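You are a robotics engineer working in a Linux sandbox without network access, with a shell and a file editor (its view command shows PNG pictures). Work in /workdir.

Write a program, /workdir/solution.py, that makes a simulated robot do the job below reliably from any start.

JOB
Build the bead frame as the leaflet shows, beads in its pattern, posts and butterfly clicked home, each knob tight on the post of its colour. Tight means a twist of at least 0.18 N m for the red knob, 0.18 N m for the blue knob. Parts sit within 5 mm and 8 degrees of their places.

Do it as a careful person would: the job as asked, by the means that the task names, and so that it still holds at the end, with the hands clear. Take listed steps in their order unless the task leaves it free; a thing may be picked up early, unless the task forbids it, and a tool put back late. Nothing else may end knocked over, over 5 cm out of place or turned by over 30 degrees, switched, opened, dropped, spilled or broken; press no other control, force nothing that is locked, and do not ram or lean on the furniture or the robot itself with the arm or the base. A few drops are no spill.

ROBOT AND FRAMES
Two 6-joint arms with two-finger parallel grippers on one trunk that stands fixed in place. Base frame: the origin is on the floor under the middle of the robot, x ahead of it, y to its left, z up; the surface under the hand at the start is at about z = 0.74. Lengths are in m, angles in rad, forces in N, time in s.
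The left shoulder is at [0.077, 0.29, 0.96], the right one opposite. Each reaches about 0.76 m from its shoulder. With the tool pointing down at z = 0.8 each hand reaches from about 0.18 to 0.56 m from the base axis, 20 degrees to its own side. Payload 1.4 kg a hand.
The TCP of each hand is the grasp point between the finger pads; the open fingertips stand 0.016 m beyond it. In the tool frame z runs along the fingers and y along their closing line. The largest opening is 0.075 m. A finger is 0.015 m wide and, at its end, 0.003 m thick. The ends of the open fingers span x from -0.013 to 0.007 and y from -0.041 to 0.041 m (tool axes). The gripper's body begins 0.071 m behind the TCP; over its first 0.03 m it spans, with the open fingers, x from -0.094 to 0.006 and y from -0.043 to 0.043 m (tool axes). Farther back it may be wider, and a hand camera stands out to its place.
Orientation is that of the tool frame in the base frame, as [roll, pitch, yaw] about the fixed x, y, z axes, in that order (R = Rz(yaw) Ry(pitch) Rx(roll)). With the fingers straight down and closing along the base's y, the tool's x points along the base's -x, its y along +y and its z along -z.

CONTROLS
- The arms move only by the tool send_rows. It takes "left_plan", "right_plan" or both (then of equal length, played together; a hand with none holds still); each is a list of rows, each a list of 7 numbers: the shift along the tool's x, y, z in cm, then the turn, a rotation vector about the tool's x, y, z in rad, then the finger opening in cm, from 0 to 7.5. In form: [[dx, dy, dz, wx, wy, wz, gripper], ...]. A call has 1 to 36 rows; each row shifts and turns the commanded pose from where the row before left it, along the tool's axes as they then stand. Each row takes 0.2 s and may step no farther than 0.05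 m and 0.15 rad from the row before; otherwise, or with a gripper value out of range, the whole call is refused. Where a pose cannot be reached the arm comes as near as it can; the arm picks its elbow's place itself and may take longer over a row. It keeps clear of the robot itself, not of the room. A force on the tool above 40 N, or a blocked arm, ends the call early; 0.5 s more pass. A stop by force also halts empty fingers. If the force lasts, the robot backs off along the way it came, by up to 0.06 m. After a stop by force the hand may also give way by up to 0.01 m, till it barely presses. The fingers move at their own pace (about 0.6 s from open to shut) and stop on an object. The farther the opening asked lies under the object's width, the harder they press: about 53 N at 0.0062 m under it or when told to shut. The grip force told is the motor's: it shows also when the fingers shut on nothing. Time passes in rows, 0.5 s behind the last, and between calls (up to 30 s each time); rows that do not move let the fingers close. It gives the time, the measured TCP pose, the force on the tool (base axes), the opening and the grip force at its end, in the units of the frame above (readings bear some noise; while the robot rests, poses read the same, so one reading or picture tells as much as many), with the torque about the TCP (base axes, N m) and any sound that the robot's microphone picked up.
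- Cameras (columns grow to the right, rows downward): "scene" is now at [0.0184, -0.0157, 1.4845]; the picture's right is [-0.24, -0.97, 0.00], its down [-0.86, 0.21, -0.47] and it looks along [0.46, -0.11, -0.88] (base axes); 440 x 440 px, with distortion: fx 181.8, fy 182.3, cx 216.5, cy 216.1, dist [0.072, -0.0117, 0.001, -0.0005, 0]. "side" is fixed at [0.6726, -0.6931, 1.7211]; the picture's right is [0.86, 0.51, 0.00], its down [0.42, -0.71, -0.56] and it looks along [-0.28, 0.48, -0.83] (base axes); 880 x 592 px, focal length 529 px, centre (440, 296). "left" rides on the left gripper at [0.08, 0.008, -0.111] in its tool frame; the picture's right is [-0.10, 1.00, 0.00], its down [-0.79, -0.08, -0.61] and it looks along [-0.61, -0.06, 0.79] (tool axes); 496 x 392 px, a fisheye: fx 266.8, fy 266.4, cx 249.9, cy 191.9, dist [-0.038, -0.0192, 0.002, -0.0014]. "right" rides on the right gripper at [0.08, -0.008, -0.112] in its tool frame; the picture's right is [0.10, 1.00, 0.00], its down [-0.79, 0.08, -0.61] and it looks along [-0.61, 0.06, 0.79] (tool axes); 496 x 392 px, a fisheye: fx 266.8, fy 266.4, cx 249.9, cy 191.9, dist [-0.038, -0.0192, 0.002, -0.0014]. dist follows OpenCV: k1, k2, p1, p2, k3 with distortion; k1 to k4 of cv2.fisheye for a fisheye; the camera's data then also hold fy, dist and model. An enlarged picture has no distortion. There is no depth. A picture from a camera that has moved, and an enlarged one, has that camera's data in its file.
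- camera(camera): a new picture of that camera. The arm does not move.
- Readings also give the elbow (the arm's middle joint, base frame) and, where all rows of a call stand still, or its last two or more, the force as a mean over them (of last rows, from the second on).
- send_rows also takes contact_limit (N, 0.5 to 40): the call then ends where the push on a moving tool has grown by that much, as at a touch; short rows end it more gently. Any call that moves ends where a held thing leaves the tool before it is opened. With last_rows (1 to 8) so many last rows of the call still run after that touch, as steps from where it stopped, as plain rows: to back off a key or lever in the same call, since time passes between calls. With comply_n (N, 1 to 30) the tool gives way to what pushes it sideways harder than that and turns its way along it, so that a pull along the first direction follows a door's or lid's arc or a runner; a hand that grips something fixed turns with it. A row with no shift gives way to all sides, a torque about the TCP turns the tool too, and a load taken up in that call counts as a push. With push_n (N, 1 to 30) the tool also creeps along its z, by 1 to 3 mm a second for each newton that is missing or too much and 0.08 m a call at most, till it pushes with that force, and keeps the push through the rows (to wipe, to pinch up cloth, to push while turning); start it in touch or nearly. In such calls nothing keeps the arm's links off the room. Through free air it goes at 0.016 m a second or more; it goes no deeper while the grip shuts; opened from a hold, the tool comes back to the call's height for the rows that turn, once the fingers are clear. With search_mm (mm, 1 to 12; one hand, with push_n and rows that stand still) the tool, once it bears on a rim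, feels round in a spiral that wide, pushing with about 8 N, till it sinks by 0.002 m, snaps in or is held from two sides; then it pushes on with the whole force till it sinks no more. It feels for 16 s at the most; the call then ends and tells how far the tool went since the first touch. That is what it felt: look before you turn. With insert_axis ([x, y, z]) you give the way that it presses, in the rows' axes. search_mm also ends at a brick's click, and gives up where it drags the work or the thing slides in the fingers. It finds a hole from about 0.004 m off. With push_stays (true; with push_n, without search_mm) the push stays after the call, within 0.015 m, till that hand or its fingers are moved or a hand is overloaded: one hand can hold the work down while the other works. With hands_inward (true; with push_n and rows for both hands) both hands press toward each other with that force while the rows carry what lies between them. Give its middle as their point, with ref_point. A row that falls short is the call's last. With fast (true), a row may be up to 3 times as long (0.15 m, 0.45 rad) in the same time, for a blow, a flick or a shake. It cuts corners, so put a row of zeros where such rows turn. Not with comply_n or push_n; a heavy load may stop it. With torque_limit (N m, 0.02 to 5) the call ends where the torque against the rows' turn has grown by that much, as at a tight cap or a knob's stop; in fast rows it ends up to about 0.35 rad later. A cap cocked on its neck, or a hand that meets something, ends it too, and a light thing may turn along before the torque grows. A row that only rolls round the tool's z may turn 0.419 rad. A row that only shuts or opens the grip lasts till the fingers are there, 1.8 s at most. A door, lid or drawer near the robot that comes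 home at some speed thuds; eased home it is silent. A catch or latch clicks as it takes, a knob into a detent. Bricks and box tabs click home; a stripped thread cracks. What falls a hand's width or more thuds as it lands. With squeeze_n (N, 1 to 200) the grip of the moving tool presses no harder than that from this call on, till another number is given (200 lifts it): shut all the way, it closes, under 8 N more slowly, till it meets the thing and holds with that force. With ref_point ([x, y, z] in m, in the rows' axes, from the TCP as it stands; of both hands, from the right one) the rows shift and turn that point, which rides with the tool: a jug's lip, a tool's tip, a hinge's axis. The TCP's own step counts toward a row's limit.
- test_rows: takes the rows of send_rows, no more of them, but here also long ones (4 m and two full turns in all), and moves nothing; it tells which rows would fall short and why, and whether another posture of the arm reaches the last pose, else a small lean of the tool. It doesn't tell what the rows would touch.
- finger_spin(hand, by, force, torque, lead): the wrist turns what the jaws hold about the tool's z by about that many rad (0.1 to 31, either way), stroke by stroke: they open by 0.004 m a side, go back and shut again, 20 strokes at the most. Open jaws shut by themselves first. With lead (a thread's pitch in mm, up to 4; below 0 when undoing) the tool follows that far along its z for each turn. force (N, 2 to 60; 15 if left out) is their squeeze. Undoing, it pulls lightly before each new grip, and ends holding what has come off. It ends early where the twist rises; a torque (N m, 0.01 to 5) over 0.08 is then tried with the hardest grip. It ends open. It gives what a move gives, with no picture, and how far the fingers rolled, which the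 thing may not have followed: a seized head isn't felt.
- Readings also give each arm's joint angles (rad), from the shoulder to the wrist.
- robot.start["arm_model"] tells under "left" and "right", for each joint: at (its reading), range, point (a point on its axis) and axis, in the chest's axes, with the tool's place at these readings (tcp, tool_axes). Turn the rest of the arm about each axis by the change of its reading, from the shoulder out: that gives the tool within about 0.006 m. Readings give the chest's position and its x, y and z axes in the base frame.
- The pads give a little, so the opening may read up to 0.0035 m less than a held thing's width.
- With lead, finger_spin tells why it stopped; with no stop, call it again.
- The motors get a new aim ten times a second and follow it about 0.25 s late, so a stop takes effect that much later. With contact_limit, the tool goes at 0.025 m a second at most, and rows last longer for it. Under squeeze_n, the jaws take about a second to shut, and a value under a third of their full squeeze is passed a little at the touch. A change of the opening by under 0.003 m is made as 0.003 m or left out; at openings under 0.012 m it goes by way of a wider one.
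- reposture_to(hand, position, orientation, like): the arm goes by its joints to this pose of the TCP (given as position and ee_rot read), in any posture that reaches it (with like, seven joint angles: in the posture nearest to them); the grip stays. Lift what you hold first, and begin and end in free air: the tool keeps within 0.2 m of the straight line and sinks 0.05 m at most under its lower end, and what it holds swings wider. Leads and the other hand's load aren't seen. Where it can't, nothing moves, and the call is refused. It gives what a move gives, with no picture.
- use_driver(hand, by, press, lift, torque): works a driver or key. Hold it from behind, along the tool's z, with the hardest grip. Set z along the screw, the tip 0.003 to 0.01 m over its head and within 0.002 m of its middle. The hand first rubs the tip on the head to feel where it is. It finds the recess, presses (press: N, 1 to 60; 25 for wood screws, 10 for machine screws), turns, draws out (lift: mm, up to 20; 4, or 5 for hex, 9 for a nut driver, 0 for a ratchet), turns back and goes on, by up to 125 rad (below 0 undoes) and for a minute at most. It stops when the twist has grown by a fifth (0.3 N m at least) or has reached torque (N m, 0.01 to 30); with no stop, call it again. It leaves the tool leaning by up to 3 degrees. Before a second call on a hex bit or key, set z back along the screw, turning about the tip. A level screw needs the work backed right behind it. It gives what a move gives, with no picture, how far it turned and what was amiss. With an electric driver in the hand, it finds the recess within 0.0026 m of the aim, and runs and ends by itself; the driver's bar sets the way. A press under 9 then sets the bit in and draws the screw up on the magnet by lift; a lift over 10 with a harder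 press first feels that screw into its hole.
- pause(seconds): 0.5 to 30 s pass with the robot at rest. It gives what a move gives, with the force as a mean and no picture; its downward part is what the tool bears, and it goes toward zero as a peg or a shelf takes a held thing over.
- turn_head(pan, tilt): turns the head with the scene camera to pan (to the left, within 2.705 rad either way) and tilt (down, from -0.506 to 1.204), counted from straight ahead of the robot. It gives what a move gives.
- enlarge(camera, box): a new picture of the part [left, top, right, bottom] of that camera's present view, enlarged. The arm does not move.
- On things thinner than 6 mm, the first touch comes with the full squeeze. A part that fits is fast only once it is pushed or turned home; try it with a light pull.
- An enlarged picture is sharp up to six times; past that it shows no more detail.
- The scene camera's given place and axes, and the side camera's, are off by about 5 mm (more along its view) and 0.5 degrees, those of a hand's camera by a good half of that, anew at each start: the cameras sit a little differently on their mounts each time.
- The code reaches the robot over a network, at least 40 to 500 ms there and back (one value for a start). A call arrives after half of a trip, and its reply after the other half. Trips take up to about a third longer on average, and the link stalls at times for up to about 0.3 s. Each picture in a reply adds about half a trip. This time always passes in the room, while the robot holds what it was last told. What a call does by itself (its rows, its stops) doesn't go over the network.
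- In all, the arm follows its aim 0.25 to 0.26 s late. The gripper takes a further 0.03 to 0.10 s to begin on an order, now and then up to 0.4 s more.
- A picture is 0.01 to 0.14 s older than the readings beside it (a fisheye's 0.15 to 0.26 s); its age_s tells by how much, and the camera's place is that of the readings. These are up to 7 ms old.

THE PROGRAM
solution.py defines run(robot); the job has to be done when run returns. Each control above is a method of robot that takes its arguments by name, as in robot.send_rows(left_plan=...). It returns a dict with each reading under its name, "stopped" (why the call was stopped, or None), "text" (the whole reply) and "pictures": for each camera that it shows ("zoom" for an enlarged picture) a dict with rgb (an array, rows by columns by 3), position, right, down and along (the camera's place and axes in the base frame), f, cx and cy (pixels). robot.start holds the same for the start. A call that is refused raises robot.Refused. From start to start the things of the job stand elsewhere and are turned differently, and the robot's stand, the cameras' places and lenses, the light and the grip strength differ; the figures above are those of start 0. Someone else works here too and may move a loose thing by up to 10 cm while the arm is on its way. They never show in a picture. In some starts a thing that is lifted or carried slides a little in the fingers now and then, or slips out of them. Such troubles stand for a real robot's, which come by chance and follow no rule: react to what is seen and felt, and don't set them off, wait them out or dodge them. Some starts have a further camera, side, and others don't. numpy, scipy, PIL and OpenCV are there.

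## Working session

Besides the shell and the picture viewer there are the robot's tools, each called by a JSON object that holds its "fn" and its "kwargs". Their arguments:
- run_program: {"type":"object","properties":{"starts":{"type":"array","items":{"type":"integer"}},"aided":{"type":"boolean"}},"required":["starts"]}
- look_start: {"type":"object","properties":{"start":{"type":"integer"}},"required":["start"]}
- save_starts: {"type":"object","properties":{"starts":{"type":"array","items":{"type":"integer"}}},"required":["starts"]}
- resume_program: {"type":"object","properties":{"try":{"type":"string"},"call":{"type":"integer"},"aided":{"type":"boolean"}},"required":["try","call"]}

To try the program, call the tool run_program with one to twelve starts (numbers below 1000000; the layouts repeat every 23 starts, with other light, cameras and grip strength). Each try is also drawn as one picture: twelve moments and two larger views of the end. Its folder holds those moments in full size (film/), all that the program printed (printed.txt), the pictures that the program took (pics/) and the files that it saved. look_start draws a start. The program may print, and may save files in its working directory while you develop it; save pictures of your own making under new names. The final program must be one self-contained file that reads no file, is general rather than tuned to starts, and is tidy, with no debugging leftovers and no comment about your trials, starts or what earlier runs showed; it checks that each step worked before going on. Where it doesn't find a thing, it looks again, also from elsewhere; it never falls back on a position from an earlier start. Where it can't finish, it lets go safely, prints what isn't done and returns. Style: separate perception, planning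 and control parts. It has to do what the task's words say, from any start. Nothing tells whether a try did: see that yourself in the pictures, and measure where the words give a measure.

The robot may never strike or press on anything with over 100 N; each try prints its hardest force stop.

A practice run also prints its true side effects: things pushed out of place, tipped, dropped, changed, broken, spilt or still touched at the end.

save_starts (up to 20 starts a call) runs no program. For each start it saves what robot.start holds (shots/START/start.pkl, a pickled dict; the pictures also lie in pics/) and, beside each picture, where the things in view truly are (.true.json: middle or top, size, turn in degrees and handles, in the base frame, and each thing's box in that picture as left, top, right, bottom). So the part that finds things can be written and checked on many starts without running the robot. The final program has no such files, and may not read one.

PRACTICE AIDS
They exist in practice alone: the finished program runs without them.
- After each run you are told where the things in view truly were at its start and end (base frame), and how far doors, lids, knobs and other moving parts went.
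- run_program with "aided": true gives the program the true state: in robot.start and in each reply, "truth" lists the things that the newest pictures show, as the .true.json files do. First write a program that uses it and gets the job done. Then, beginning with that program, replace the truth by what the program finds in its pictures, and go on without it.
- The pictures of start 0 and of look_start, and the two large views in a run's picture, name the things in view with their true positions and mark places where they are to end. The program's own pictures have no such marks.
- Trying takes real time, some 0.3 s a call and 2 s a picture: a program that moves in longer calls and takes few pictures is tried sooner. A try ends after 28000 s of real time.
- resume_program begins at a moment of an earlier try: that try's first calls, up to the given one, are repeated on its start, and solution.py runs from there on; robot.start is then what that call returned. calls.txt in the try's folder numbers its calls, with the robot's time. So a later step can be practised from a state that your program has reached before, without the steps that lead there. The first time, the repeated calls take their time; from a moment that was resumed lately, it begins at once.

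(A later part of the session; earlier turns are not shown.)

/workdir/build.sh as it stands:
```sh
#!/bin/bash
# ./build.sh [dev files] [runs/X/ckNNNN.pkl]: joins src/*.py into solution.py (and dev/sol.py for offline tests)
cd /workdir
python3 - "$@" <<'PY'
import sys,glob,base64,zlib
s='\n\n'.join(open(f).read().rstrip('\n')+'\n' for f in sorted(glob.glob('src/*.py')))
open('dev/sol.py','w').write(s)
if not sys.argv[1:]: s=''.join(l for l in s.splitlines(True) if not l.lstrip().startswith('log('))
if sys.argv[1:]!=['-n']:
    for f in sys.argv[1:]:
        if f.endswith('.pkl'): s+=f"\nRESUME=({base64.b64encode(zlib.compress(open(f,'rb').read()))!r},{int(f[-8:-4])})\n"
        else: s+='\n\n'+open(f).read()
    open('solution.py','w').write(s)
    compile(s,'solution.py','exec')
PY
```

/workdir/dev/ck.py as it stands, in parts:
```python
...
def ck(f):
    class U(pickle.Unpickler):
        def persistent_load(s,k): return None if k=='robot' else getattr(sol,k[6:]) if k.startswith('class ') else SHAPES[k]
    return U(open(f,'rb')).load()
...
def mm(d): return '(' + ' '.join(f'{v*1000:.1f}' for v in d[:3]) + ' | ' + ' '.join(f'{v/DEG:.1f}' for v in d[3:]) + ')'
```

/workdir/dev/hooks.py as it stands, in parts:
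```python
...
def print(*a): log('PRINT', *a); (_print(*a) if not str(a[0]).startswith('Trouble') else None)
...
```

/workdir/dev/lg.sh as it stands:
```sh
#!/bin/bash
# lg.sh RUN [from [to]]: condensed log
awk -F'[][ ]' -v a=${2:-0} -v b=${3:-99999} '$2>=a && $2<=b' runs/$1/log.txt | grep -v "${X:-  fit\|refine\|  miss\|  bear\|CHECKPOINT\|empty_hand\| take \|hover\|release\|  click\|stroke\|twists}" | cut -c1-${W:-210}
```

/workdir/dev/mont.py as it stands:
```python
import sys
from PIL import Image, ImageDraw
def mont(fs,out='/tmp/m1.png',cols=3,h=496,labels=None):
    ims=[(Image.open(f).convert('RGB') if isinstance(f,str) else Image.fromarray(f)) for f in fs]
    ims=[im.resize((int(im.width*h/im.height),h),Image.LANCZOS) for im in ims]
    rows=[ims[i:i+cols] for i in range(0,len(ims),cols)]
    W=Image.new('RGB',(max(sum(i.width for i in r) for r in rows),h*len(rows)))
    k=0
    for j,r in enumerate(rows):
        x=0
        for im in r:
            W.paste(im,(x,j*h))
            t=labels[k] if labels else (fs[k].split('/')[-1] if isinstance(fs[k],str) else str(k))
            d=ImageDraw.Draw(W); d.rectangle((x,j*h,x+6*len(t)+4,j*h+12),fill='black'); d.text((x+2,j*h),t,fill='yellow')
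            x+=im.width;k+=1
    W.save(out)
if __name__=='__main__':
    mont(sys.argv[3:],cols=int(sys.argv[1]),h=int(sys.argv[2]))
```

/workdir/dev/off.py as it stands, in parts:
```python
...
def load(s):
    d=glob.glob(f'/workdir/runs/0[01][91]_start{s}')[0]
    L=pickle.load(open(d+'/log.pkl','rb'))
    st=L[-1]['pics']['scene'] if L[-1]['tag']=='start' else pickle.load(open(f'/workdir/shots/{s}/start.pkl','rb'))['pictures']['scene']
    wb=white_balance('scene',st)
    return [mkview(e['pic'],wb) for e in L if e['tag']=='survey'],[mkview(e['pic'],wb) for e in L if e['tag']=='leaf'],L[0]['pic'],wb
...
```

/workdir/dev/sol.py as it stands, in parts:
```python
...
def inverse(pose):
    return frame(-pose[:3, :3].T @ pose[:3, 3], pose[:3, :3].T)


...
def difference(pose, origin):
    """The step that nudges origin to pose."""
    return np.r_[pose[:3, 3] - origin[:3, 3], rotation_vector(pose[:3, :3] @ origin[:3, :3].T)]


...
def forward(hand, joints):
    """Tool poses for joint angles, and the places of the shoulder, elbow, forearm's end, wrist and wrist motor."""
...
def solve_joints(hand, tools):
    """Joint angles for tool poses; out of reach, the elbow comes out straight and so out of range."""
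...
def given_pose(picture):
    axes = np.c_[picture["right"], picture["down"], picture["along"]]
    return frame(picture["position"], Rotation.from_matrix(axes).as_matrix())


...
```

```bash
cd /workdir; dev/lg.sh 031_start3 ; echo; dev/lg.sh 031_start4
```

```text
[18 16s] calibrate 
[49 83s] look_again
[58 91s]   gone [] new [] missing [] base [ 0.4885 -0.0169] 98.4
[58 91s] set_up_base
[58 91s]   plan right rail [ 0.345 -0.296  0.754] slant 0 cost 2.3 to [ 0.34 -0.38  0.74]
[76 112s]     truth top rail [0.344, -0.296, 0.775] yaw -91.0 tilt 0
[76 112s] put_down right 
[77 113s]     truth top rail [0.338, -0.376, 0.78] yaw -91.0 tilt 0
[83 115s]     truth top rail [0.34, -0.375, 0.77] yaw -91.0 tilt 1
[84 116s]     truth top rail [0.338, -0.375, 0.761] yaw -90.0 tilt 1
[85 117s]     truth top rail [0.34, -0.376, 0.754] yaw -90.0 tilt 0
[92 120s]   plan left cube [ 0.3   -0.088  0.758] slant 0 cost 0.6 to [0.36 0.42 0.74]
[104 142s]     truth cube bead [0.3, -0.087, 0.777] yaw -104.0 tilt 0
[104 142s] put_down left 
[105 150s]     truth cube bead [0.359, 0.417, 0.785] yaw 90.0 tilt 0
[108 151s]     truth cube bead [0.357, 0.416, 0.772] yaw 90.0 tilt 1
[109 152s]     truth cube bead [0.359, 0.417, 0.762] yaw 90.0 tilt 1
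[110 153s]     truth cube bead [0.359, 0.416, 0.758] yaw 90.0 tilt 1
[114 155s]   plan right drum [0.297 0.174 0.758] slant 0 cost 4.3 to [ 0.42 -0.36  0.74]
[126 176s]     truth drum bead [0.297, 0.172, 0.773] yaw -87.0 tilt 0
[126 176s] put_down right 
[127 185s]     truth drum bead [0.419, -0.275, 0.847] yaw 21.0 tilt 1
[128 187s]     truth drum bead [0.419, -0.355, 0.788] yaw 12.0 tilt 1
[130 188s]     truth drum bead [0.418, -0.355, 0.778] yaw 12.0 tilt 1
[131 189s]     truth drum bead [0.418, -0.355, 0.77] yaw 12.0 tilt 1
[132 190s]     truth drum bead [0.418, -0.355, 0.758] yaw 12.0 tilt 1
[135 193s]   plan left ball [0.326 0.005 0.758] slant 0 cost 4.0 to [0.5  0.3  0.74]
[148 215s]     truth ball bead [0.327, 0.005, 0.777] yaw -149.0 tilt 0
[148 215s] put_down left 
[149 218s]     truth ball bead [0.501, 0.298, 0.787] yaw -80.0 tilt 0
[152 220s]     truth ball bead [0.5, 0.298, 0.776] yaw -79.0 tilt 0
[153 221s]     truth ball bead [0.498, 0.297, 0.765] yaw -79.0 tilt 0
[154 222s]     truth ball bead [0.499, 0.297, 0.758] yaw -79.0 tilt 0
[157 224s]   plan right red knob [ 0.268 -0.168  0.75 ] slant 0 cost 1.9 to [ 0.42 -0.48  0.74]
[171 244s]     truth red knob [0.266, -0.168, 0.773] yaw 67.0 tilt 0
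[171 244s] put_down right 
[172 252s]     truth red knob [0.421, -0.476, 0.78] yaw -120.0 tilt 0
[174 253s]     truth red knob [0.421, -0.475, 0.768] yaw -120.0 tilt 0
[175 254s]     truth red knob [0.42, -0.474, 0.759] yaw -120.0 tilt 1
[176 255s]     truth red knob [0.42, -0.475, 0.751] yaw -121.0 tilt 1
[180 257s]   plan right base [ 0.488 -0.017  0.762] slant 15 cost 0.2 to [0.33 0.02 0.74]
[193 270s] PRINT Trouble: a pose is out of the right arm's reach.
[193 270s] recover
[194 273s] look_again
[203 280s]   gone [] new [] missing [] base [ 0.4875 -0.0169] 98.5
[203 280s] set_up_base
[203 280s]   plan right base [ 0.487 -0.017  0.762] slant 15 cost 0.2 to [0.33 0.02 0.74]
[218 295s] PRINT Trouble: the base is not where it was seen.
[218 295s] recover
[219 297s] look_again
[220 304s]     truth red post [0.442, -0.435, 0.843] yaw -112.0 tilt 0
[220 304s]     truth red knob [0.378, -0.473, 0.75] yaw -179.0 tilt 0
[228 304s]   gone [('red post', [0.555, -0.284, 0.842]), ('blue post', [0.538, -0.345, 0.842]), ('red knob', [0.419, -0.474, 0.752]), ('stand', [0.535, -0.36, 0.755]), ('butterfly', [0.516, -0.422, 0.788])] new
[228 304s] set_up_base
[228 304s]   plan left base [ 0.497 -0.015  0.762] slant 25 cost 0.4 to [0.33 0.02 0.74]
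[246 330s]     truth frame base [0.482, -0.014, 0.774] yaw 98.0 tilt 2
[248 332s]     truth frame base [0.486, -0.015, 0.784] yaw 98.0 tilt 1
[248 332s] put_down left 
[249 334s]     truth frame base [0.329, 0.026, 0.788] yaw 90.0 tilt 1
[252 335s]     truth frame base [0.331, 0.024, 0.779] yaw 90.0 tilt 1
[253 336s]     truth frame base [0.329, 0.024, 0.769] yaw 90.0 tilt 1
[254 337s]     truth frame base [0.33, 0.022, 0.762] yaw 90.0 tilt 0
[265 344s] calibrate 
[284 392s] BUILD 0 rod
[284 392s]   plan left rod [0.667 0.384 0.827] slant 40 cost 1.0 to [ 0.33  -0.042  0.761]
[298 414s] PRINT Trouble: a pose is out of the left arm's reach.
[298 414s] recover
[298 414s] look_again
[299 418s]     truth wooden rod [0.302, 0.391, 0.995] yaw -146.0 tilt 15
[307 418s]   gone [] new [] missing [] base [0.3305 0.0219] 89.7
[307 418s] BUILD 0 rod
[311 425s]     truth wooden rod [0.367, -0.04, 0.891] yaw 163.0 tilt 6
[314 425s] PRINT Trouble: the frame is not where it was seen.
[314 425s] recover
[315 426s] look_again
[316 430s]     truth wooden rod [0.298, 0.395, 0.994] yaw -145.0 tilt 16
[324 430s]   gone [] new [] missing [] base [0.3305 0.022 ] 89.7
[324 430s] BUILD 0 rod
[328 437s]     truth wooden rod [0.363, -0.039, 0.891] yaw 163.0 tilt 2
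[334 440s]     truth wooden rod [0.325, -0.039, 0.882] yaw 163.0 tilt 2
[339 442s]     truth wooden rod [0.327, -0.04, 0.874] yaw 164.0 tilt 2
[347 445s]     truth wooden rod [0.327, -0.041, 0.87] yaw 164.0 tilt 2
[351 449s]     truth wooden rod [0.33, -0.043, 0.842] yaw 163.0 tilt 1
[360 453s] RESULT rod (0.1 0.4 -0.6 | 0.0 0.0 0.0)
[360 453s] BUILD 1 rod
[360 453s]   plan left rod [0.695 0.326 0.827] slant 45 cost 1.5 to [0.328 0.022 0.762]
[373 467s] PRINT Trouble: a pose is out of the left arm's reach.
[373 467s] recover
[374 468s]     truth wooden rod [0.68, 0.324, 0.86] yaw -152.0 tilt 5
[374 468s]     truth wooden rod [0.717, 0.266, 0.827] yaw -152.0 tilt 0
[374 468s] look_again
[375 471s]     truth wooden rod [0.3, 0.39, 1.002] yaw -127.0 tilt 21
[383 471s]   gone [] new [] missing [] base [0.33  0.022] 89.8
[383 471s] BUILD 1 rod
[387 478s]     truth wooden rod [0.367, 0.027, 0.895] yaw -178.0 tilt 6
[393 481s]     truth wooden rod [0.33, 0.025, 0.889] yaw -178.0 tilt 5
[394 481s]     truth wooden rod [0.328, 0.027, 0.885] yaw -178.0 tilt 5
[398 483s]     truth wooden rod [0.328, 0.022, 0.881] yaw -178.0 tilt 5
[410 488s]     truth wooden rod [0.327, 0.022, 0.876] yaw -178.0 tilt 4
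[411 491s]     truth wooden rod [0.332, 0.018, 0.865] yaw -178.0 tilt 0
[413 496s]     truth wooden rod [0.338, 0.015, 0.865] yaw -178.0 tilt 4
[413 496s] LEARNED [ 4.378  -2.7175 -6.2068]
[418 499s]     truth wooden rod [0.331, 0.021, 0.869] yaw -178.0 tilt 7
[419 499s]     truth wooden rod [0.331, 0.021, 0.877] yaw -178.0 tilt 7
[436 512s] LEARNED [ 5.7745 -3.6045 -8.2193]
[437 513s]     truth wooden rod [0.34, 0.013, 0.868] yaw -178.0 tilt 12
[440 514s]     truth wooden rod [0.335, 0.018, 0.871] yaw -177.0 tilt 14
[441 515s]     truth wooden rod [0.334, 0.018, 0.876] yaw -177.0 tilt 14
[458 527s]     truth wooden rod [0.341, 0.015, 0.862] yaw -176.0 tilt 19
[458 527s] LEARNED [  8.5504  -5.4047 -12.1901]
[463 530s]     truth wooden rod [0.339, 0.016, 0.871] yaw -176.0 tilt 21
[479 542s]     truth wooden rod [0.344, 0.012, 0.859] yaw -175.0 tilt 25
[479 542s] LEARNED [ 11.1523  -7.0577 -15.9793]
[480 544s]     truth wooden rod [0.344, 0.012, 0.866] yaw -175.0 tilt 25
[498 557s] LEARNED [ 12.3013  -7.8024 -17.7237]
[499 558s]     truth wooden rod [0.346, 0.009, 0.864] yaw -173.0 tilt 29
[503 560s] PRINT Trouble: the rod does not go in.
[503 560s] recover
[504 561s]     truth wooden rod [0.324, 0.019, 0.88] yaw -174.0 tilt 28
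[504 561s] look_again
[505 565s]     truth wooden rod [0.284, 0.394, 1.008] yaw -107.0 tilt 61
[513 565s]   gone [] new [] missing [] base [0.3308 0.022 ] 89.8
[513 565s] BUILD 1 rod
[518 565s] PRINT Trouble: there is no place to put the rod.
[518 565s] recover
[519 571s]     truth wooden rod [0.28, 0.394, 1.007] yaw -107.0 tilt 61
[519 571s] look_again
[520 572s]     truth wooden rod [0.288, 0.393, 1.009] yaw -108.0 tilt 61
[528 572s]   gone [] new [] missing [] base [0.3305 0.022 ] 89.7
[528 572s] BUILD 1 rod
[532 572s] PRINT Trouble: there is no place to put the rod.
[532 572s] recover
[533 577s] look_again
[542 578s]   gone [] new [] missing [] base [0.3305 0.0219] 89.7
[542 578s] BUILD 1 rod
[546 578s] PRINT Trouble: there is no place to put the rod.
[546 578s] recover
[547 584s] look_again
[556 584s]   gone [] new [] missing [] base [0.3305 0.022 ] 89.7
[556 584s] BUILD 1 rod
[561 584s] PRINT Trouble: there is no place to put the rod.
[561 584s] PRINT Giving up: the same step has failed again and again.
[563 584s] PRINT Trouble: there is no place to put the rod.
[564 591s] PRINT Not built in: rod, rod, ball, cube, drum, drum, ball, cube, cube, drum, ball, red post, blue post, rail, red knob, blue knob, butterfly.
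[564 591s] real 535 cpu 110

[18 17s] calibrate 
[49 105s] look_again
[58 115s]   gone [] new [] missing ['drum'] base [ 0.5097 -0.0367] 103.5
[58 115s] set_up_base
[58 115s]   plan left cube [0.285 0.116 0.758] slant 0 cost 0.6 to [0.38 0.4  0.74]
[69 139s]     truth cube bead [0.286, 0.115, 0.779] yaw 180.0 tilt 0
[69 139s] put_down left 
[70 143s]     truth cube bead [0.382, 0.4, 0.786] yaw -150.0 tilt 1
[72 145s]     truth cube bead [0.38, 0.399, 0.773] yaw -150.0 tilt 1
[73 146s]     truth cube bead [0.378, 0.399, 0.763] yaw -150.0 tilt 1
[74 148s]     truth cube bead [0.377, 0.398, 0.758] yaw -150.0 tilt 1
[78 151s]   plan right cube [ 0.305 -0.02   0.758] slant 10 cost 2.6 to [ 0.44 -0.26  0.74]
[92 177s]     truth cube bead [0.305, -0.02, 0.777] yaw 146.0 tilt 0
[92 177s] put_down right 
[93 180s]     truth cube bead [0.436, -0.26, 0.785] yaw 120.0 tilt 0
[96 182s]     truth cube bead [0.436, -0.26, 0.775] yaw 120.0 tilt 0
[97 183s]     truth cube bead [0.435, -0.261, 0.767] yaw 120.0 tilt 1
[98 184s]     truth cube bead [0.436, -0.261, 0.758] yaw 120.0 tilt 1
[102 188s]   plan right ball [0.276 0.051 0.758] slant 0 cost 4.0 to [ 0.44 -0.34  0.74]
[114 204s] PRINT Trouble: the right hand has missed the ball.
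[114 204s] recover
[116 207s] look_again
[117 214s]     truth ball bead [0.328, 0.008, 0.757] yaw -91.0 tilt 0
[125 214s]   gone [('ball', [0.275, 0.054, 0.76])] new [('ball', [0.327, 0.009, 0.758], 0, np.float64(1.05)), ('drum', [0.753, 0.365, 0.758], 0, np.float64(0.51))] missing [] base [ 0.5097 -0.0367] 103.5
[125 214s] set_up_base
[125 214s]   plan right ball [0.327 0.009 0.758] slant 0 cost 4.0 to [ 0.44 -0.34  0.74]
[137 244s]     truth ball bead [0.327, 0.008, 0.778] yaw -91.0 tilt 0
[137 244s] put_down right 
[138 255s]     truth ball bead [0.434, -0.328, 0.822] yaw 46.0 tilt 1
[139 256s]     truth ball bead [0.436, -0.336, 0.79] yaw 46.0 tilt 1
[142 259s]     truth ball bead [0.435, -0.335, 0.776] yaw 46.0 tilt 1
[143 260s]     truth ball bead [0.437, -0.336, 0.768] yaw 46.0 tilt 1
[144 261s]     truth ball bead [0.438, -0.336, 0.758] yaw 46.0 tilt 1
[148 264s]   plan right base [ 0.51  -0.037  0.762] slant 5 cost 0.0 to [ 0.32 -0.01  0.74]
[149 267s] PRINT Trouble: there is no clear way for the right arm.
[149 267s] recover
[150 270s] look_again
[159 274s]   gone [] new [] missing [] base [ 0.5096 -0.0367] 103.5
[159 274s] set_up_base
[159 274s]   plan right base [ 0.51  -0.037  0.762] slant 5 cost 0.0 to [ 0.32 -0.01  0.74]
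[177 305s]     truth frame base [0.511, -0.035, 0.778] yaw 104.0 tilt 0
[177 305s] put_down right 
[178 308s]     truth frame base [0.321, -0.007, 0.788] yaw 90.0 tilt 1
[179 308s]     truth frame base [0.317, -0.012, 0.784] yaw 90.0 tilt 1
[184 312s]     truth frame base [0.318, -0.011, 0.778] yaw 90.0 tilt 1
[185 313s]     truth frame base [0.319, -0.012, 0.768] yaw 90.0 tilt 1
[186 315s]     truth frame base [0.32, -0.012, 0.762] yaw 90.0 tilt 0
[193 318s] calibrate 
[215 380s] BUILD 0 rod
[215 380s]   plan left rod [0.529 0.21  0.827] slant 10 cost 0.1 to [ 0.32  -0.075  0.761]
[227 408s]     truth wooden rod [0.532, 0.208, 0.867] yaw 174.0 tilt 0
[228 411s]     truth wooden rod [0.36, -0.075, 0.889] yaw 109.0 tilt 1
[234 416s]     truth wooden rod [0.32, -0.074, 0.883] yaw 108.0 tilt 1
[239 420s]     truth wooden rod [0.322, -0.077, 0.88] yaw 109.0 tilt 0
[244 424s]     truth wooden rod [0.32, -0.076, 0.876] yaw 109.0 tilt 1
[248 430s]     truth wooden rod [0.32, -0.077, 0.843] yaw 109.0 tilt 1
[255 437s] RESULT rod (-0.4 -1.0 0.2 | 0.0 0.0 0.0)
[255 437s] BUILD 1 rod
[255 437s]   plan left rod [0.537 0.275 0.827] slant 10 cost 0.1 to [ 0.321 -0.011  0.76 ]
[267 456s]     truth wooden rod [0.536, 0.273, 0.862] yaw 174.0 tilt 0
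[268 459s]     truth wooden rod [0.358, -0.013, 0.891] yaw -146.0 tilt 1
[275 465s]     truth wooden rod [0.317, -0.012, 0.886] yaw -146.0 tilt 1
[276 466s]     truth wooden rod [0.318, -0.011, 0.881] yaw -146.0 tilt 0
[286 473s]     truth wooden rod [0.321, -0.013, 0.876] yaw -146.0 tilt 0
[295 483s]     truth wooden rod [0.32, -0.012, 0.843] yaw -146.0 tilt 0
[303 490s] RESULT rod (-0.8 -0.2 -0.9 | 0.0 0.0 0.0)
[303 490s] BUILD 2 rod
[303 490s]   plan left rod [0.544 0.339 0.827] slant 15 cost 0.1 to [0.319 0.051 0.761]
[316 510s]     truth wooden rod [0.543, 0.338, 0.861] yaw 174.0 tilt 0
[317 514s]     truth wooden rod [0.36, 0.05, 0.889] yaw -108.0 tilt 1
[323 519s]     truth wooden rod [0.32, 0.052, 0.884] yaw -107.0 tilt 1
[324 520s]     truth wooden rod [0.322, 0.052, 0.879] yaw -107.0 tilt 0
[328 524s]     truth wooden rod [0.321, 0.053, 0.875] yaw -107.0 tilt 1
[341 537s]     truth wooden rod [0.319, 0.052, 0.843] yaw -107.0 tilt 0
[350 543s] RESULT rod (-0.2 0.7 -1.0 | 0.0 0.0 0.0)
[350 543s] BUILD 3 ball
[350 543s]   plan left ball [0.312 0.294 0.758] slant 25 cost 1.8 to [ 0.319 -0.077  0.785]
[363 565s]     truth ball bead [0.312, 0.294, 0.779] yaw -34.0 tilt 0
[364 570s]     truth ball bead [0.313, -0.078, 0.968] yaw -153.0 tilt 1
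[371 576s]     truth ball bead [0.317, -0.078, 0.96] yaw -154.0 tilt 1
[372 577s]     truth ball bead [0.319, -0.077, 0.956] yaw -154.0 tilt 1
[376 580s]     truth ball bead [0.322, -0.076, 0.953] yaw -153.0 tilt 1
[385 589s]     truth ball bead [0.322, -0.077, 0.916] yaw -153.0 tilt 1
[386 594s]     truth ball bead [0.322, -0.076, 0.812] yaw -153.0 tilt 0
[387 595s]     truth ball bead [0.32, -0.076, 0.801] yaw -154.0 tilt 0
[394 597s] RESULT ball (0.7 -0.3 -1.7 | 0.0 0.0 0.0)
[394 597s] BUILD 4 cube
[394 597s]   plan left cube [0.377 0.397 0.76 ] slant 15 cost 2.2 to [ 0.321 -0.013  0.786]
[395 602s] PRINT Trouble: there is no clear way for the left arm.
[395 602s] recover
[396 605s] look_again
[396 605s] PRINT Trouble: there is no clear way for the left arm.
[396 605s] recover
[397 608s] look_again
[397 608s] PRINT Trouble: there is no clear way for the left arm.
[397 608s] recover
[398 610s] look_again
[398 610s] PRINT Trouble: there is no clear way for the left arm.
[398 610s] recover
[399 613s] look_again
[399 613s] PRINT Trouble: there is no clear way for the left arm.
[399 613s] recover
[400 616s] look_again
[400 616s] PRINT Trouble: there is no clear way for the left arm.
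[400 616s] PRINT Giving up: the same step has failed again and again.
[400 616s] PRINT Trouble: there is no clear way for the left arm.
[400 616s] PRINT Not built in: cube, drum, drum, ball, cube, cube, drum, ball, red post, blue post, rail, red knob, blue knob, butterfly.
[400 616s] real 421 cpu 98
```

```bash
cd /workdir; cat > dev/tr.sh <<'E'
#!/bin/bash
awk -F'[][]' -v a=$2 -v b=$3 '$2>=a && $2<=b' runs/$1/trace.txt | sed "${S:-s/trim ([^)]*)//}" | cut -c1-190
E
chmod +x dev/tr.sh; dev/tr.sh 031_start3 180 250; X=CHECKP dev/lg.sh 031_start3 180 230 | grep "fit\|refine"; python3 dev/mont.py 2 500 runs/031_start3/t0203_top.jpg runs/031_start3/t0228_top.jpg
```

```text
[181] right at [ 0.4278 -0.469   0.7911] read-cmd (1.9 1.6 -0.9 | -0.3 0.5 0.4)  F [0.2, -0.5, -2.4] M [-0.03, -0.04, 0.01] w 0.0677  
[182] right at [ 0.4899 -0.0504  0.8456] read-cmd (0.9 -2.0 4.6 | -0.0 -0.4 -0.4)  F [1.3, 0.3, 1.7] M [-0.06, 0.0, -0.03] w 0.0677  
[187] right at [ 0.4928 -0.0422  0.8242] read-cmd (0.1 -3.5 4.0 | -0.2 -0.2 -0.0)  F [5.4, 3.3, 1.5] M [-0.04, 0.02, 0.0] w 0.0677  
[194] right at [ 0.4912 -0.0422  0.8176] read-cmd (-1.1 -3.5 -0.5 | -0.4 0.5 0.1)  F [6.2, 2.9, -1.1] M [-0.03, 0.0, -0.01] w 0.0677  
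[195] right at [ 0.0579 -0.4971  1.0145] read-cmd (-2.0 1.3 -7.1 | 0.6 -0.8 0.0)  F [-0.8, -2.8, 1.9] M [-0.06, -0.05, 0.03] w 0.0677  
[204] right at [ 0.0579 -0.4969  1.0144] read-cmd (-2.0 1.5 -7.2 | 0.6 -0.8 0.0)  F [-0.1, -2.1, 0.4] M [-0.01, -0.05, 0.02] w 0.0677  
[205] right at [ 0.4921 -0.05    0.8408] read-cmd (4.0 -1.6 -0.2 | 0.2 -0.3 -0.7)  F [-10.2, -5.7, -2.1] M [-0.02, -0.05, -0.06] w 0.0677  
[211] right at [ 0.4929 -0.0431  0.8171] read-cmd (-1.3 -4.2 -3.4 | -0.5 0.9 0.1)  F [4.8, 1.4, -1.6] M [-0.03, 0.06, -0.01] w 0.0677  
[219] right at [ 0.5021 -0.0404  0.8288] read-cmd (5.0 1.4 3.5 | 0.4 -0.9 -0.2)  F [-3.5, -1.8, 2.6] M [0.09, -0.03, -0.06] w 0.0677  
[220] right at [ 0.0606 -0.4984  1.0267] read-cmd (0.7 0.0 5.1 | -0.3 0.7 -0.0)  F [0.7, 1.0, -2.1] M [-0.02, -0.05, -0.01] w 0.0677  
[229] left at [0.0528 0.5043 1.0188] read-cmd (-1.1 -1.3 -0.6 | -0.2 -0.1 0.2)  F [-0.6, 0.9, 0.0] M [-0.02, 0.02, 0.04] w 0.0683  
[230] left at [0.4968 0.0222 0.839 ] read-cmd (0.6 2.2 2.5 | 0.2 -0.0 0.4)  F [-2.0, 1.2, 0.7] M [0.07, 0.02, 0.05] w 0.0683  
[235] left at [0.4909 0.0112 0.819 ] read-cmd (1.1 2.1 3.7 | -0.2 -0.4 -0.3)  F [0.4, 0.9, 3.3] M [0.04, 0.01, -0.07] w 0.0683  
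[241] left at [0.4907 0.0022 0.8033] read-cmd (1.6 1.2 2.7 | -0.1 -0.4 -0.2)  F [-9.9, 6.8, 0.2] M [0.03, -0.03, 0.01] w 0.0683  
[242] left at [ 0.4901 -0.0022  0.793 ] read-cmd (0.8 1.7 2.7 | -0.0 -0.2 -0.4)  F [-9.3, 6.0, 0.2] M [0.03, 0.06, -0.02] w 0.0683  
[243] left at [ 0.4908 -0.0073  0.7825] read-cmd (0.5 1.9 2.9 | -0.1 0.0 -0.5)  F [-8.2, 6.0, 1.2] M [0.0, 0.04, -0.01] w 0.0683  
[244] left at [ 0.4918 -0.0129  0.7712] read-cmd (0.5 1.5 2.4 | -0.3 0.0 -0.4)  F [6.2, -3.7, -1.0] M [0.01, 0.08, -0.07] w 0.0683  
[245] left at [ 0.4923 -0.0132  0.7716] read-cmd (1.0 1.2 2.8 | -0.0 -0.2 -0.2)  F [1.7, 0.1, 1.8] M [-0.1, -0.24, 0.0] w 0.0498  
[246] left at [ 0.4877 -0.0101  0.7864] read-cmd (-3.9 4.0 -6.7 | 0.6 1.2 -0.1)  F [1.2, -0.5, -7.2] M [-0.04, 0.01, -0.01] w 0.0498  
[247] left at [ 0.4878 -0.0102  0.7864] read-cmd (-3.8 3.9 -6.7 | 0.6 1.2 -0.1)  F [1.0, 0.1, -8.7] M [-0.06, 0.05, 0.0] w 0.0498  
[248] left at [ 0.4918 -0.011   0.7957] read-cmd (-3.5 4.5 -5.9 | 0.9 1.0 0.1)  F [10.9, -7.6, -7.8] M [-0.01, 0.08, 0.01] w 0.0498  
[249] left at [0.3329 0.0309 0.798 ] read-cmd (-0.5 2.4 0.3 | 0.3 -0.4 0.0)  F [6.1, -5.0, -6.8] M [0.1, 0.11, -0.03] w 0.0498  
[180 257s]   fit red knob (0.5 0.5 1.2 | 0.1 0.0 -7.9) sup 1.00 n 79.0
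[184 269s]   fit base (4.4 3.9 1.4 | 0.3 0.1 0.1) sup 0.97 n 267.0
[186 269s]   refine base 2 (-0.1 -0.0 0.9 | -0.3 -0.0 -0.0) sup 1.00 n 245 z 0.7423
[190 270s]   fit base (1.9 2.7 -0.9 | 0.3 -0.0 0.1) sup 0.98 n 221.0
[193 270s]   refine base 3 (0.7 -0.2 0.7 | -0.2 0.3 0.2) sup 0.81 n 212 z 0.7421
[203 280s]   fit base (-7.9 -6.3 -0.9 | 0.0 -0.0 -0.3) sup 0.84 n 225.0
[208 293s]   fit base (7.0 3.3 2.1 | 0.3 0.1 -0.1) sup 0.98 n 259.0
[210 293s]   refine base 2 (-0.1 0.2 0.5 | -0.3 -0.1 -0.1) sup 1.00 n 231 z 0.7426
[214 295s]   fit base (-13.0 -3.8 0.4 | -0.1 -0.0 -0.0) sup 0.34 n 187.0
[214 295s]   fit base (-18.1 -22.5 -18.0 | -0.4 0.6 0.1) sup 0.90 n 127.0
[218 295s]   refine base 3 (-4.5 20.0 -14.3 | -1.0 2.0 0.2) sup 0.53 n 301 z 0.7102
[228 304s]   fit base (21.1 16.4 1.4 | 0.0 -0.0 -0.3) sup 0.73 n 221.0
[228 304s]   fit base (21.6 16.5 0.7 | -0.0 -0.0 -0.3) sup 0.73 n 221.0
[228 304s]   fit base (20.9 20.6 0.8 | -0.0 -0.0 -12.2) sup 0.74 n 221.0
[228 304s]   fit base (21.6 16.6 0.7 | 0.0 -0.0 11.6) sup 0.74 n 221.0
[228 304s]   fit base (-7.2 3.5 -0.0 | 0.0 0.0 1.4) sup 0.04 n 223.0
[228 304s]   fit base (2.5 23.3 0.3 | 0.0 0.0 5.8) sup 0.06 n 222.0
[228 304s]   fit base (-4.1 9.7 0.1 | -0.0 -0.0 -5.4) sup 0.04 n 223.0
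[228 304s]   fit base (36.6 19.9 0.6 | 0.0 -0.0 3.4) sup 0.05 n 222.0
```

View /tmp/m1.png

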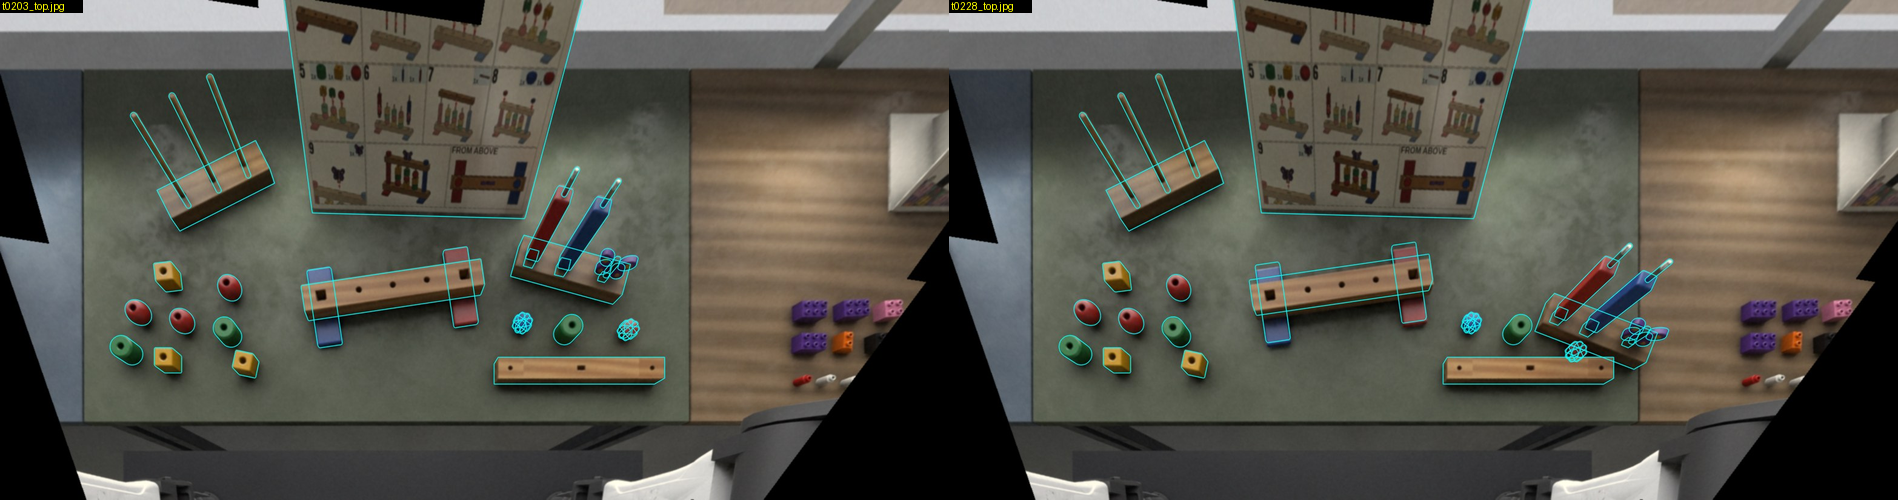

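```bash
cd /workdir; ls runs/031_start3 | grep "^[fr]0\(18\|19\|20\|21\)" | tr '\n' ' '; python3 dev/mont.py 4 420 runs/031_start3/f0184_base.jpg runs/031_start3/f0190_base.jpg runs/031_start3/f0208_base.jpg runs/031_start3/f0214_base.jpg; ls runs/031_start3/film runs/031_start3/pics | head -40; cat dev/ck.py; sed -n 205,222p runs/031_start3/calls.txt
```

```text
f0180_redknob.jpg f0184_base.jpg f0190_base.jpg f0203_base.jpg f0208_base.jpg f0214_base.jpg r0186_base.jpg r0193_base.jpg r0210_base.jpg r0218_base.jpg runs/031_start3/film:
00_0s.png
01_26s.png
02_57s.png
03_91s.png
04_114s.png
05_149s.png
06_198s.png
07_252s.png
08_321s.png
09_402s.png
10_500s.png
11_591s.png

runs/031_start3/pics:
000_left.json
000_left.png
000_right.json
000_right.png
000_scene.json
000_scene.png
000_side.json
000_side.png
005_scene.json
005_scene.png
006_zoom.json
006_zoom.png
007_zoom.json
007_zoom.png
008_zoom.json
008_zoom.png
009_zoom.json
009_zoom.png
011_scene.json
011_scene.png
012_zoom.json
012_zoom.png
013_zoom.json
013_zoom.png
014_zoom.json
from off import *
import sol,io
class Spy: pass
def ck(f):
    class U(pickle.Unpickler):
        def persistent_load(s,k): return None if k=='robot' else getattr(sol,k[6:]) if k.startswith('class ') else SHAPES[k]
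    return U(open(f,'rb')).load()
from PIL import Image
def pic(w,f,hand):
    p=json.load(open(f+'.json'));rgb=np.array(Image.open(f+'.png').convert('RGB'))
    rd=given_pose(p);bl=[]
    if hand!='scene':
        a=w.arms[hand];a.reading=rd@inverse(a.model.given_mount);rd=solve_joints(hand,a.reading);bl=[(a.pose,s) for s in gripper_solids(a.width)]
        if a.load: a.load.thing.pose=a.pose@a.load.pose
    return View(rgb*w.cameras.gains[hand],p['f'],(p['cx']-.5,p['cy']-.5),w.cameras.calibration.camera_pose(hand,rd),bl)
def mm(d): return '(' + ' '.join(f'{v*1000:.1f}' for v in d[:3]) + ' | ' + ' '.join(f'{v/DEG:.1f}' for v in d[3:]) + ')'
205 292.9 s send_rows
206 293.0 s enlarge
207 293.2 s enlarge
208 293.3 s enlarge
209 293.6 s enlarge
210 293.8 s enlarge
211 295.0 s send_rows
212 295.1 s enlarge
213 295.3 s enlarge
214 295.5 s enlarge
215 295.9 s enlarge
216 296.1 s enlarge
217 296.3 s enlarge
218 296.4 s enlarge
219 297.4 s send_rows
220 304.3 s send_rows
221 304.4 s enlarge
222 304.6 s enlarge
```

View /tmp/m1.png

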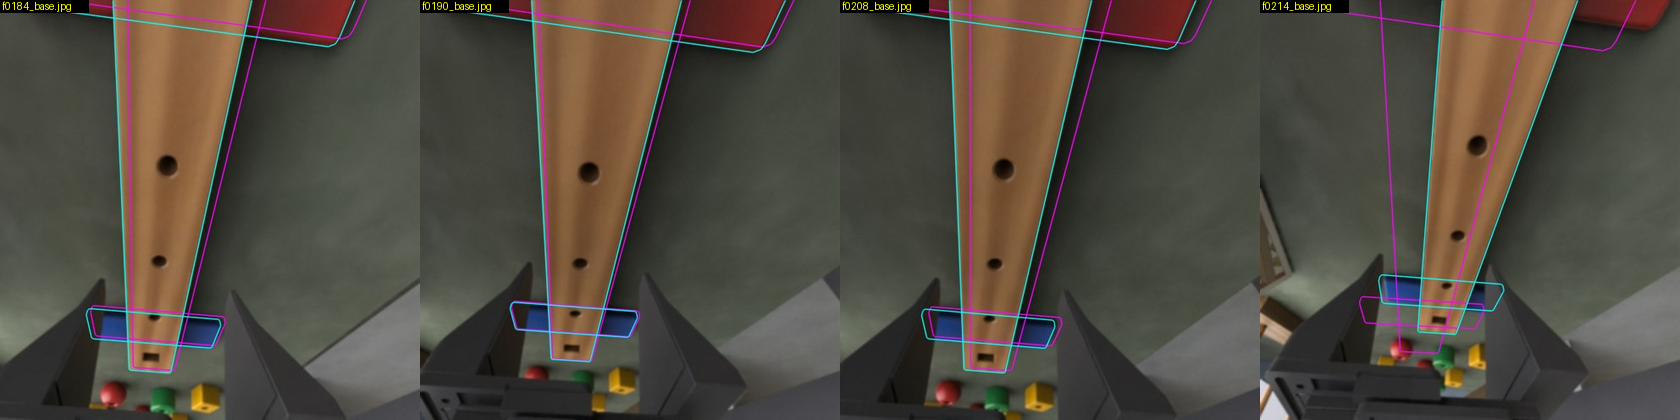

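```bash
cd /workdir; ./build.sh -n; ls runs/031_start3/pics | grep json | sed -n '95,125p' | tr '\n' ' '; cat > dev/t12.py <<'E'
from ck import *
w=ck('../runs/031_start3/ck0360.pkl')
m=w.models['right']
print(m.errors.round(4))
import glob
for f in sorted(glob.glob('../runs/031_start3/pics/*_zoom.json')):
    n=int(f.split('/')[-1][:3])
    if 183<=n<=219:
        p=json.load(open(f)); rd=given_pose(p)@inverse(m.given_mount); q=solve_joints('right',rd)
        print(n, rd[:3,3].round(4), q.round(3), mm(difference(forward('right',q)[0],rd)), p.get('age_s'), round(p['f']))
E
cd dev; python3 t12.py; python3 -c "
import pickle,glob
s=pickle.load(open(sorted(glob.glob('../shots/*/start.pkl'))[0],'rb'))
for j in s['arm_model']['right']['joints'] if 'joints' in s['arm_model']['right'] else s['arm_model']['right']: print(j)
"
```

```text
219_zoom.json 220_zoom.json 223_zoom.json 224_zoom.json 225_zoom.json 226_zoom.json 227_zoom.json 228_zoom.json 229_zoom.json 230_zoom.json 234_zoom.json 235_zoom.json 236_zoom.json 237_zoom.json 238_zoom.json 240_zoom.json 241_zoom.json 242_zoom.json 243_zoom.json 244_zoom.json 245_zoom.json 246_zoom.json 250_zoom.json 251_zoom.json 252_zoom.json 253_zoom.json 254_zoom.json 255_zoom.json 256_zoom.json 257_zoom.json 261_zoom.json [-0.0029 -0.0082 -0.012  -0.0915  0.0116 -0.0587  0.0008  0.002   0.0071  0.0011  0.0001 -0.0024  0.0037 -0.0042 -0.0006  0.0004 -0.0005  0.0001 -0.0032 -0.0003]
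186 [ 0.2656 -0.1806  0.8328] [ 0.611  0.278  2.147  0.814  1.562 -0.512] (-0.0 -0.0 -0.0 | -0.0 0.0 0.0) 0.242 1336
187 [ 0.2659 -0.1805  0.8329] [ 0.61   0.278  2.147  0.814  1.562 -0.512] (-0.0 -0.0 0.0 | 0.0 0.0 0.0) 0.259 1336
189 [ 0.265  -0.1808  0.7979] [ 0.611  0.366  2.201  0.672  1.561 -0.511] (0.0 0.0 0.0 | 0.0 -0.0 0.0) 0.256 1151
190 [ 0.265  -0.1809  0.798 ] [ 0.61   0.365  2.201  0.673  1.561 -0.512] (-0.0 -0.0 -0.0 | -0.0 0.0 -0.0) 0.249 1151
199 [ 0.4278 -0.4697  0.7867] [-0.544  0.774  1.547  0.917  1.565  1.597] (0.0 0.0 -0.0 | 0.0 0.0 0.0) 0.25 973
205 [ 0.427  -0.4693  0.7908] [-0.549  0.758  1.559  0.917  1.551  1.608] (0.0 0.0 -0.0 | 0.0 0.0 0.0) 0.23 1164
206 [ 0.427  -0.4693  0.7908] [-0.549  0.758  1.559  0.917  1.551  1.608] (-0.0 0.0 0.0 | -0.0 0.0 0.0) 0.256 1164
210 [ 0.4897 -0.0495  0.8453] [ 0.522  1.169  0.534  1.427  1.321 -1.12 ] (0.0 0.0 0.0 | 0.0 -0.0 0.0) 0.257 324
211 [ 0.4897 -0.0495  0.8453] [ 0.522  1.169  0.534  1.427  1.321 -1.12 ] (0.0 -0.0 0.0 | 0.0 0.0 0.0) 0.24 324
212 [ 0.4897 -0.0495  0.8453] [ 0.522  1.169  0.534  1.427  1.321 -1.12 ] (0.0 -0.0 0.0 | 0.0 -0.0 0.0) 0.239 760
213 [ 0.4897 -0.0495  0.8453] [ 0.522  1.169  0.534  1.427  1.321 -1.12 ] (0.0 0.0 -0.0 | 0.0 -0.0 -0.0) 0.238 826
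215 [ 0.493  -0.0414  0.8241] [ 0.533  1.251  0.456  1.426  1.321 -1.116] (0.0 -0.0 -0.0 | 0.0 -0.0 -0.0) 0.246 289
216 [ 0.4923 -0.0418  0.8229] [ 0.533  1.253  0.457  1.427  1.321 -1.116] (0.0 -0.0 -0.0 | 0.0 0.0 0.0) 0.249 289
217 [ 0.4921 -0.0421  0.8223] [ 0.532  1.256  0.454  1.43   1.321 -1.117] (-0.0 -0.0 -0.0 | -0.0 0.0 -0.0) 0.241 289
218 [ 0.4921 -0.0421  0.8218] [ 0.533  1.259  0.449  1.432  1.321 -1.116] (0.0 -0.0 -0.0 | 0.0 -0.0 0.0) 0.26 787
219 [ 0.4924 -0.0419  0.8218] [ 0.533  1.26   0.449  1.431  1.321 -1.116] (-0.0 -0.0 0.0 | -0.0 0.0 0.0) 0.239 661
at
range
point
axis
slides
tcp
tool_axes
```

```bash
cd /workdir/dev; sed -i 's/183<=n<=219/232<=n<=250/' t12.py; python3 t12.py; python3 -c "
import pickle,glob
s=pickle.load(open(sorted(glob.glob('../shots/*/start.pkl'))[0],'rb'))
print(s['arm_model']['right']['range'], s['arm_model']['right']['at'])
"; cat ../runs/031_start3/pics/241_zoom.json; grep -n "fit base" ../runs/031_start3/log.txt | head -20; tail -3 ../runs/031_start3/printed.txt
```

```text
[-0.0029 -0.0082 -0.012  -0.0915  0.0116 -0.0587  0.0008  0.002   0.0071  0.0011  0.0001 -0.0024  0.0037 -0.0042 -0.0006  0.0004 -0.0005  0.0001 -0.0032 -0.0003]
234 [ 0.4921 -0.0494  0.8402] [ 0.519  1.187  0.519  1.424  1.317 -1.123] (-0.0 0.0 0.0 | 0.0 0.0 0.0) 0.248 319
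235 [ 0.4926 -0.0489  0.8417] [ 0.519  1.185  0.517  1.424  1.316 -1.122] (-0.0 0.0 -0.0 | 0.0 -0.0 0.0) 0.25 319
236 [ 0.4924 -0.049   0.8417] [ 0.519  1.186  0.515  1.426  1.317 -1.122] (0.0 -0.0 0.0 | -0.0 0.0 0.0) 0.253 319
237 [ 0.4923 -0.0491  0.8417] [ 0.519  1.185  0.516  1.426  1.317 -1.122] (0.0 0.0 0.0 | 0.0 -0.0 0.0) 0.238 775
238 [ 0.4923 -0.0491  0.8417] [ 0.519  1.185  0.516  1.426  1.317 -1.122] (0.0 0.0 0.0 | 0.0 -0.0 0.0) 0.241 868
240 [ 0.492  -0.043   0.8158] [ 0.53   1.345  0.303  1.512  1.317 -1.118] (-0.0 -0.0 0.0 | -0.0 0.0 0.0) 0.256 277
241 [ 0.4921 -0.0426  0.8151] [ 0.53   1.348  0.298  1.512  1.317 -1.117] (-0.0 -0.0 0.0 | 0.0 -0.0 0.0) 0.258 277
242 [ 0.4923 -0.0427  0.8162] [ 0.53   1.352  0.286  1.52   1.317 -1.118] (0.0 -0.0 -0.0 | -0.0 0.0 0.0) 0.261 277
243 [ 0.4954 -0.0409  0.8189] [ 0.53   1.346  0.286  1.508  1.317 -1.118] (-0.0 -0.0 0.0 | -0.0 0.0 0.0) 0.256 786
244 [ 0.4955 -0.0408  0.8188] [ 0.53   1.34   0.298  1.501  1.317 -1.118] (0.0 0.0 0.0 | -0.0 0.0 0.0) 0.235 786
245 [ 0.4956 -0.0407  0.8188] [ 0.53   1.346  0.286  1.507  1.317 -1.118] (-0.0 -0.0 0.0 | 0.0 -0.0 0.0) 0.258 503
246 [ 0.4956 -0.0407  0.8188] [ 0.53   1.343  0.292  1.504  1.317 -1.118] (-0.0 -0.0 0.0 | -0.0 -0.0 0.0) 0.26 824
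250 [ 0.1023 -0.0222  1.3763] [ 1.961  0.669  0.24   3.2    2.511 -0.41 ] (20.3 -49.5 -67.7 | 0.0 -0.0 0.0) 0.025 825
[[-2.58309, 3.01942], [-1.53589, 2.05949], [0.0, 0.0], [0.03491, 3.05433], [-1.53589, 1.53589], [0.03491, 3.10669], [-2.05949, 2.05949]] [0.40125, 0.04992, 0.0, 1.579, 1.50988, 1.56748, 0.39863]
{"position": [0.5201, -0.1436, 0.9048], "right": [-0.9779, -0.1826, 0.1022], "down": [-0.0368, 0.6309, 0.7749], "along": [-0.206, 0.754, -0.6237], "f": 276.6, "cx": 207.3, "cy": 342.2, "age_s": 0.258}3:[58 91s]   fit base (0.3 -0.1 -0.2 | 0.0 -0.0 -0.0) sup 0.83 n 225.0
75:[184 269s]   fit base (4.4 3.9 1.4 | 0.3 0.1 0.1) sup 0.97 n 267.0
77:[190 270s]   fit base (1.9 2.7 -0.9 | 0.3 -0.0 0.1) sup 0.98 n 221.0
82:[203 280s]   fit base (-7.9 -6.3 -0.9 | 0.0 -0.0 -0.3) sup 0.84 n 225.0
88:[208 293s]   fit base (7.0 3.3 2.1 | 0.3 0.1 -0.1) sup 0.98 n 259.0
90:[214 295s]   fit base (-13.0 -3.8 0.4 | -0.1 -0.0 -0.0) sup 0.34 n 187.0
91:[214 295s]   fit base (-18.1 -22.5 -18.0 | -0.4 0.6 0.1) sup 0.90 n 127.0
98:[228 304s]   fit base (21.1 16.4 1.4 | 0.0 -0.0 -0.3) sup 0.73 n 221.0
99:[228 304s]   fit base (21.6 16.5 0.7 | -0.0 -0.0 -0.3) sup 0.73 n 221.0
100:[228 304s]   fit base (20.9 20.6 0.8 | -0.0 -0.0 -12.2) sup 0.74 n 221.0
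101:[228 304s]   fit base (21.6 16.6 0.7 | 0.0 -0.0 11.6) sup 0.74 n 221.0
102:[228 304s]   fit base (-7.2 3.5 -0.0 | 0.0 0.0 1.4) sup 0.04 n 223.0
103:[228 304s]   fit base (2.5 23.3 0.3 | 0.0 0.0 5.8) sup 0.06 n 222.0
104:[228 304s]   fit base (-4.1 9.7 0.1 | -0.0 -0.0 -5.4) sup 0.04 n 223.0
105:[228 304s]   fit base (36.6 19.9 0.6 | 0.0 -0.0 3.4) sup 0.05 n 222.0
111:[231 321s]   fit base (-8.1 -1.5 0.0 | 0.0 0.0 0.3) sup 1.00 n 223.0
113:[237 323s]   fit base (-0.7 -1.2 -0.7 | 0.0 -0.1 -0.1) sup 1.00 n 139.0
119:[251 334s]   fit base (0.0 0.0 0.0 | 0.0 0.0 0.0) sup 0.00 n 0
120:[251 334s]   fit base (-0.2 -2.9 2.5 | -0.2 0.0 -0.0) sup 0.00 n 0
121:[251 334s]   fit base (-0.3 -4.9 6.0 | -0.2 0.0 -0.0) sup 0.00 n 0
Giving up: the same step has failed again and again.
Not built in: rod, rod, ball, cube, drum, drum, ball, cube, cube, drum, ball, red post, blue post, rail, red knob, blue knob, butterfly.
```

```bash
cd /workdir/runs/031_start3; python3 ../../dev/mont.py 5 330 pics/234_zoom.png pics/236_zoom.png pics/240_zoom.png pics/241_zoom.png pics/242_zoom.png pics/243_zoom.png pics/244_zoom.png pics/245_zoom.png pics/246_zoom.png film/08_321s.png; grep -n "" calls.txt | sed -n 200,212p; ls pics | grep json | sed -n '84,96p' | tr '\n' ' '
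```

```text
200:200 280.9 s enlarge
201:201 281.0 s enlarge
202:202 281.2 s enlarge
203:203 281.4 s enlarge
204:204 284.7 s send_rows
205:205 292.9 s send_rows
206:206 293.0 s enlarge
207:207 293.2 s enlarge
208:208 293.3 s enlarge
209:209 293.6 s enlarge
210:210 293.8 s enlarge
211:211 295.0 s send_rows
212:212 295.1 s enlarge
199_zoom.json 205_zoom.json 206_zoom.json 210_zoom.json 211_zoom.json 212_zoom.json 213_zoom.json 215_zoom.json 216_zoom.json 217_zoom.json 218_zoom.json 219_zoom.json 220_zoom.json 
```

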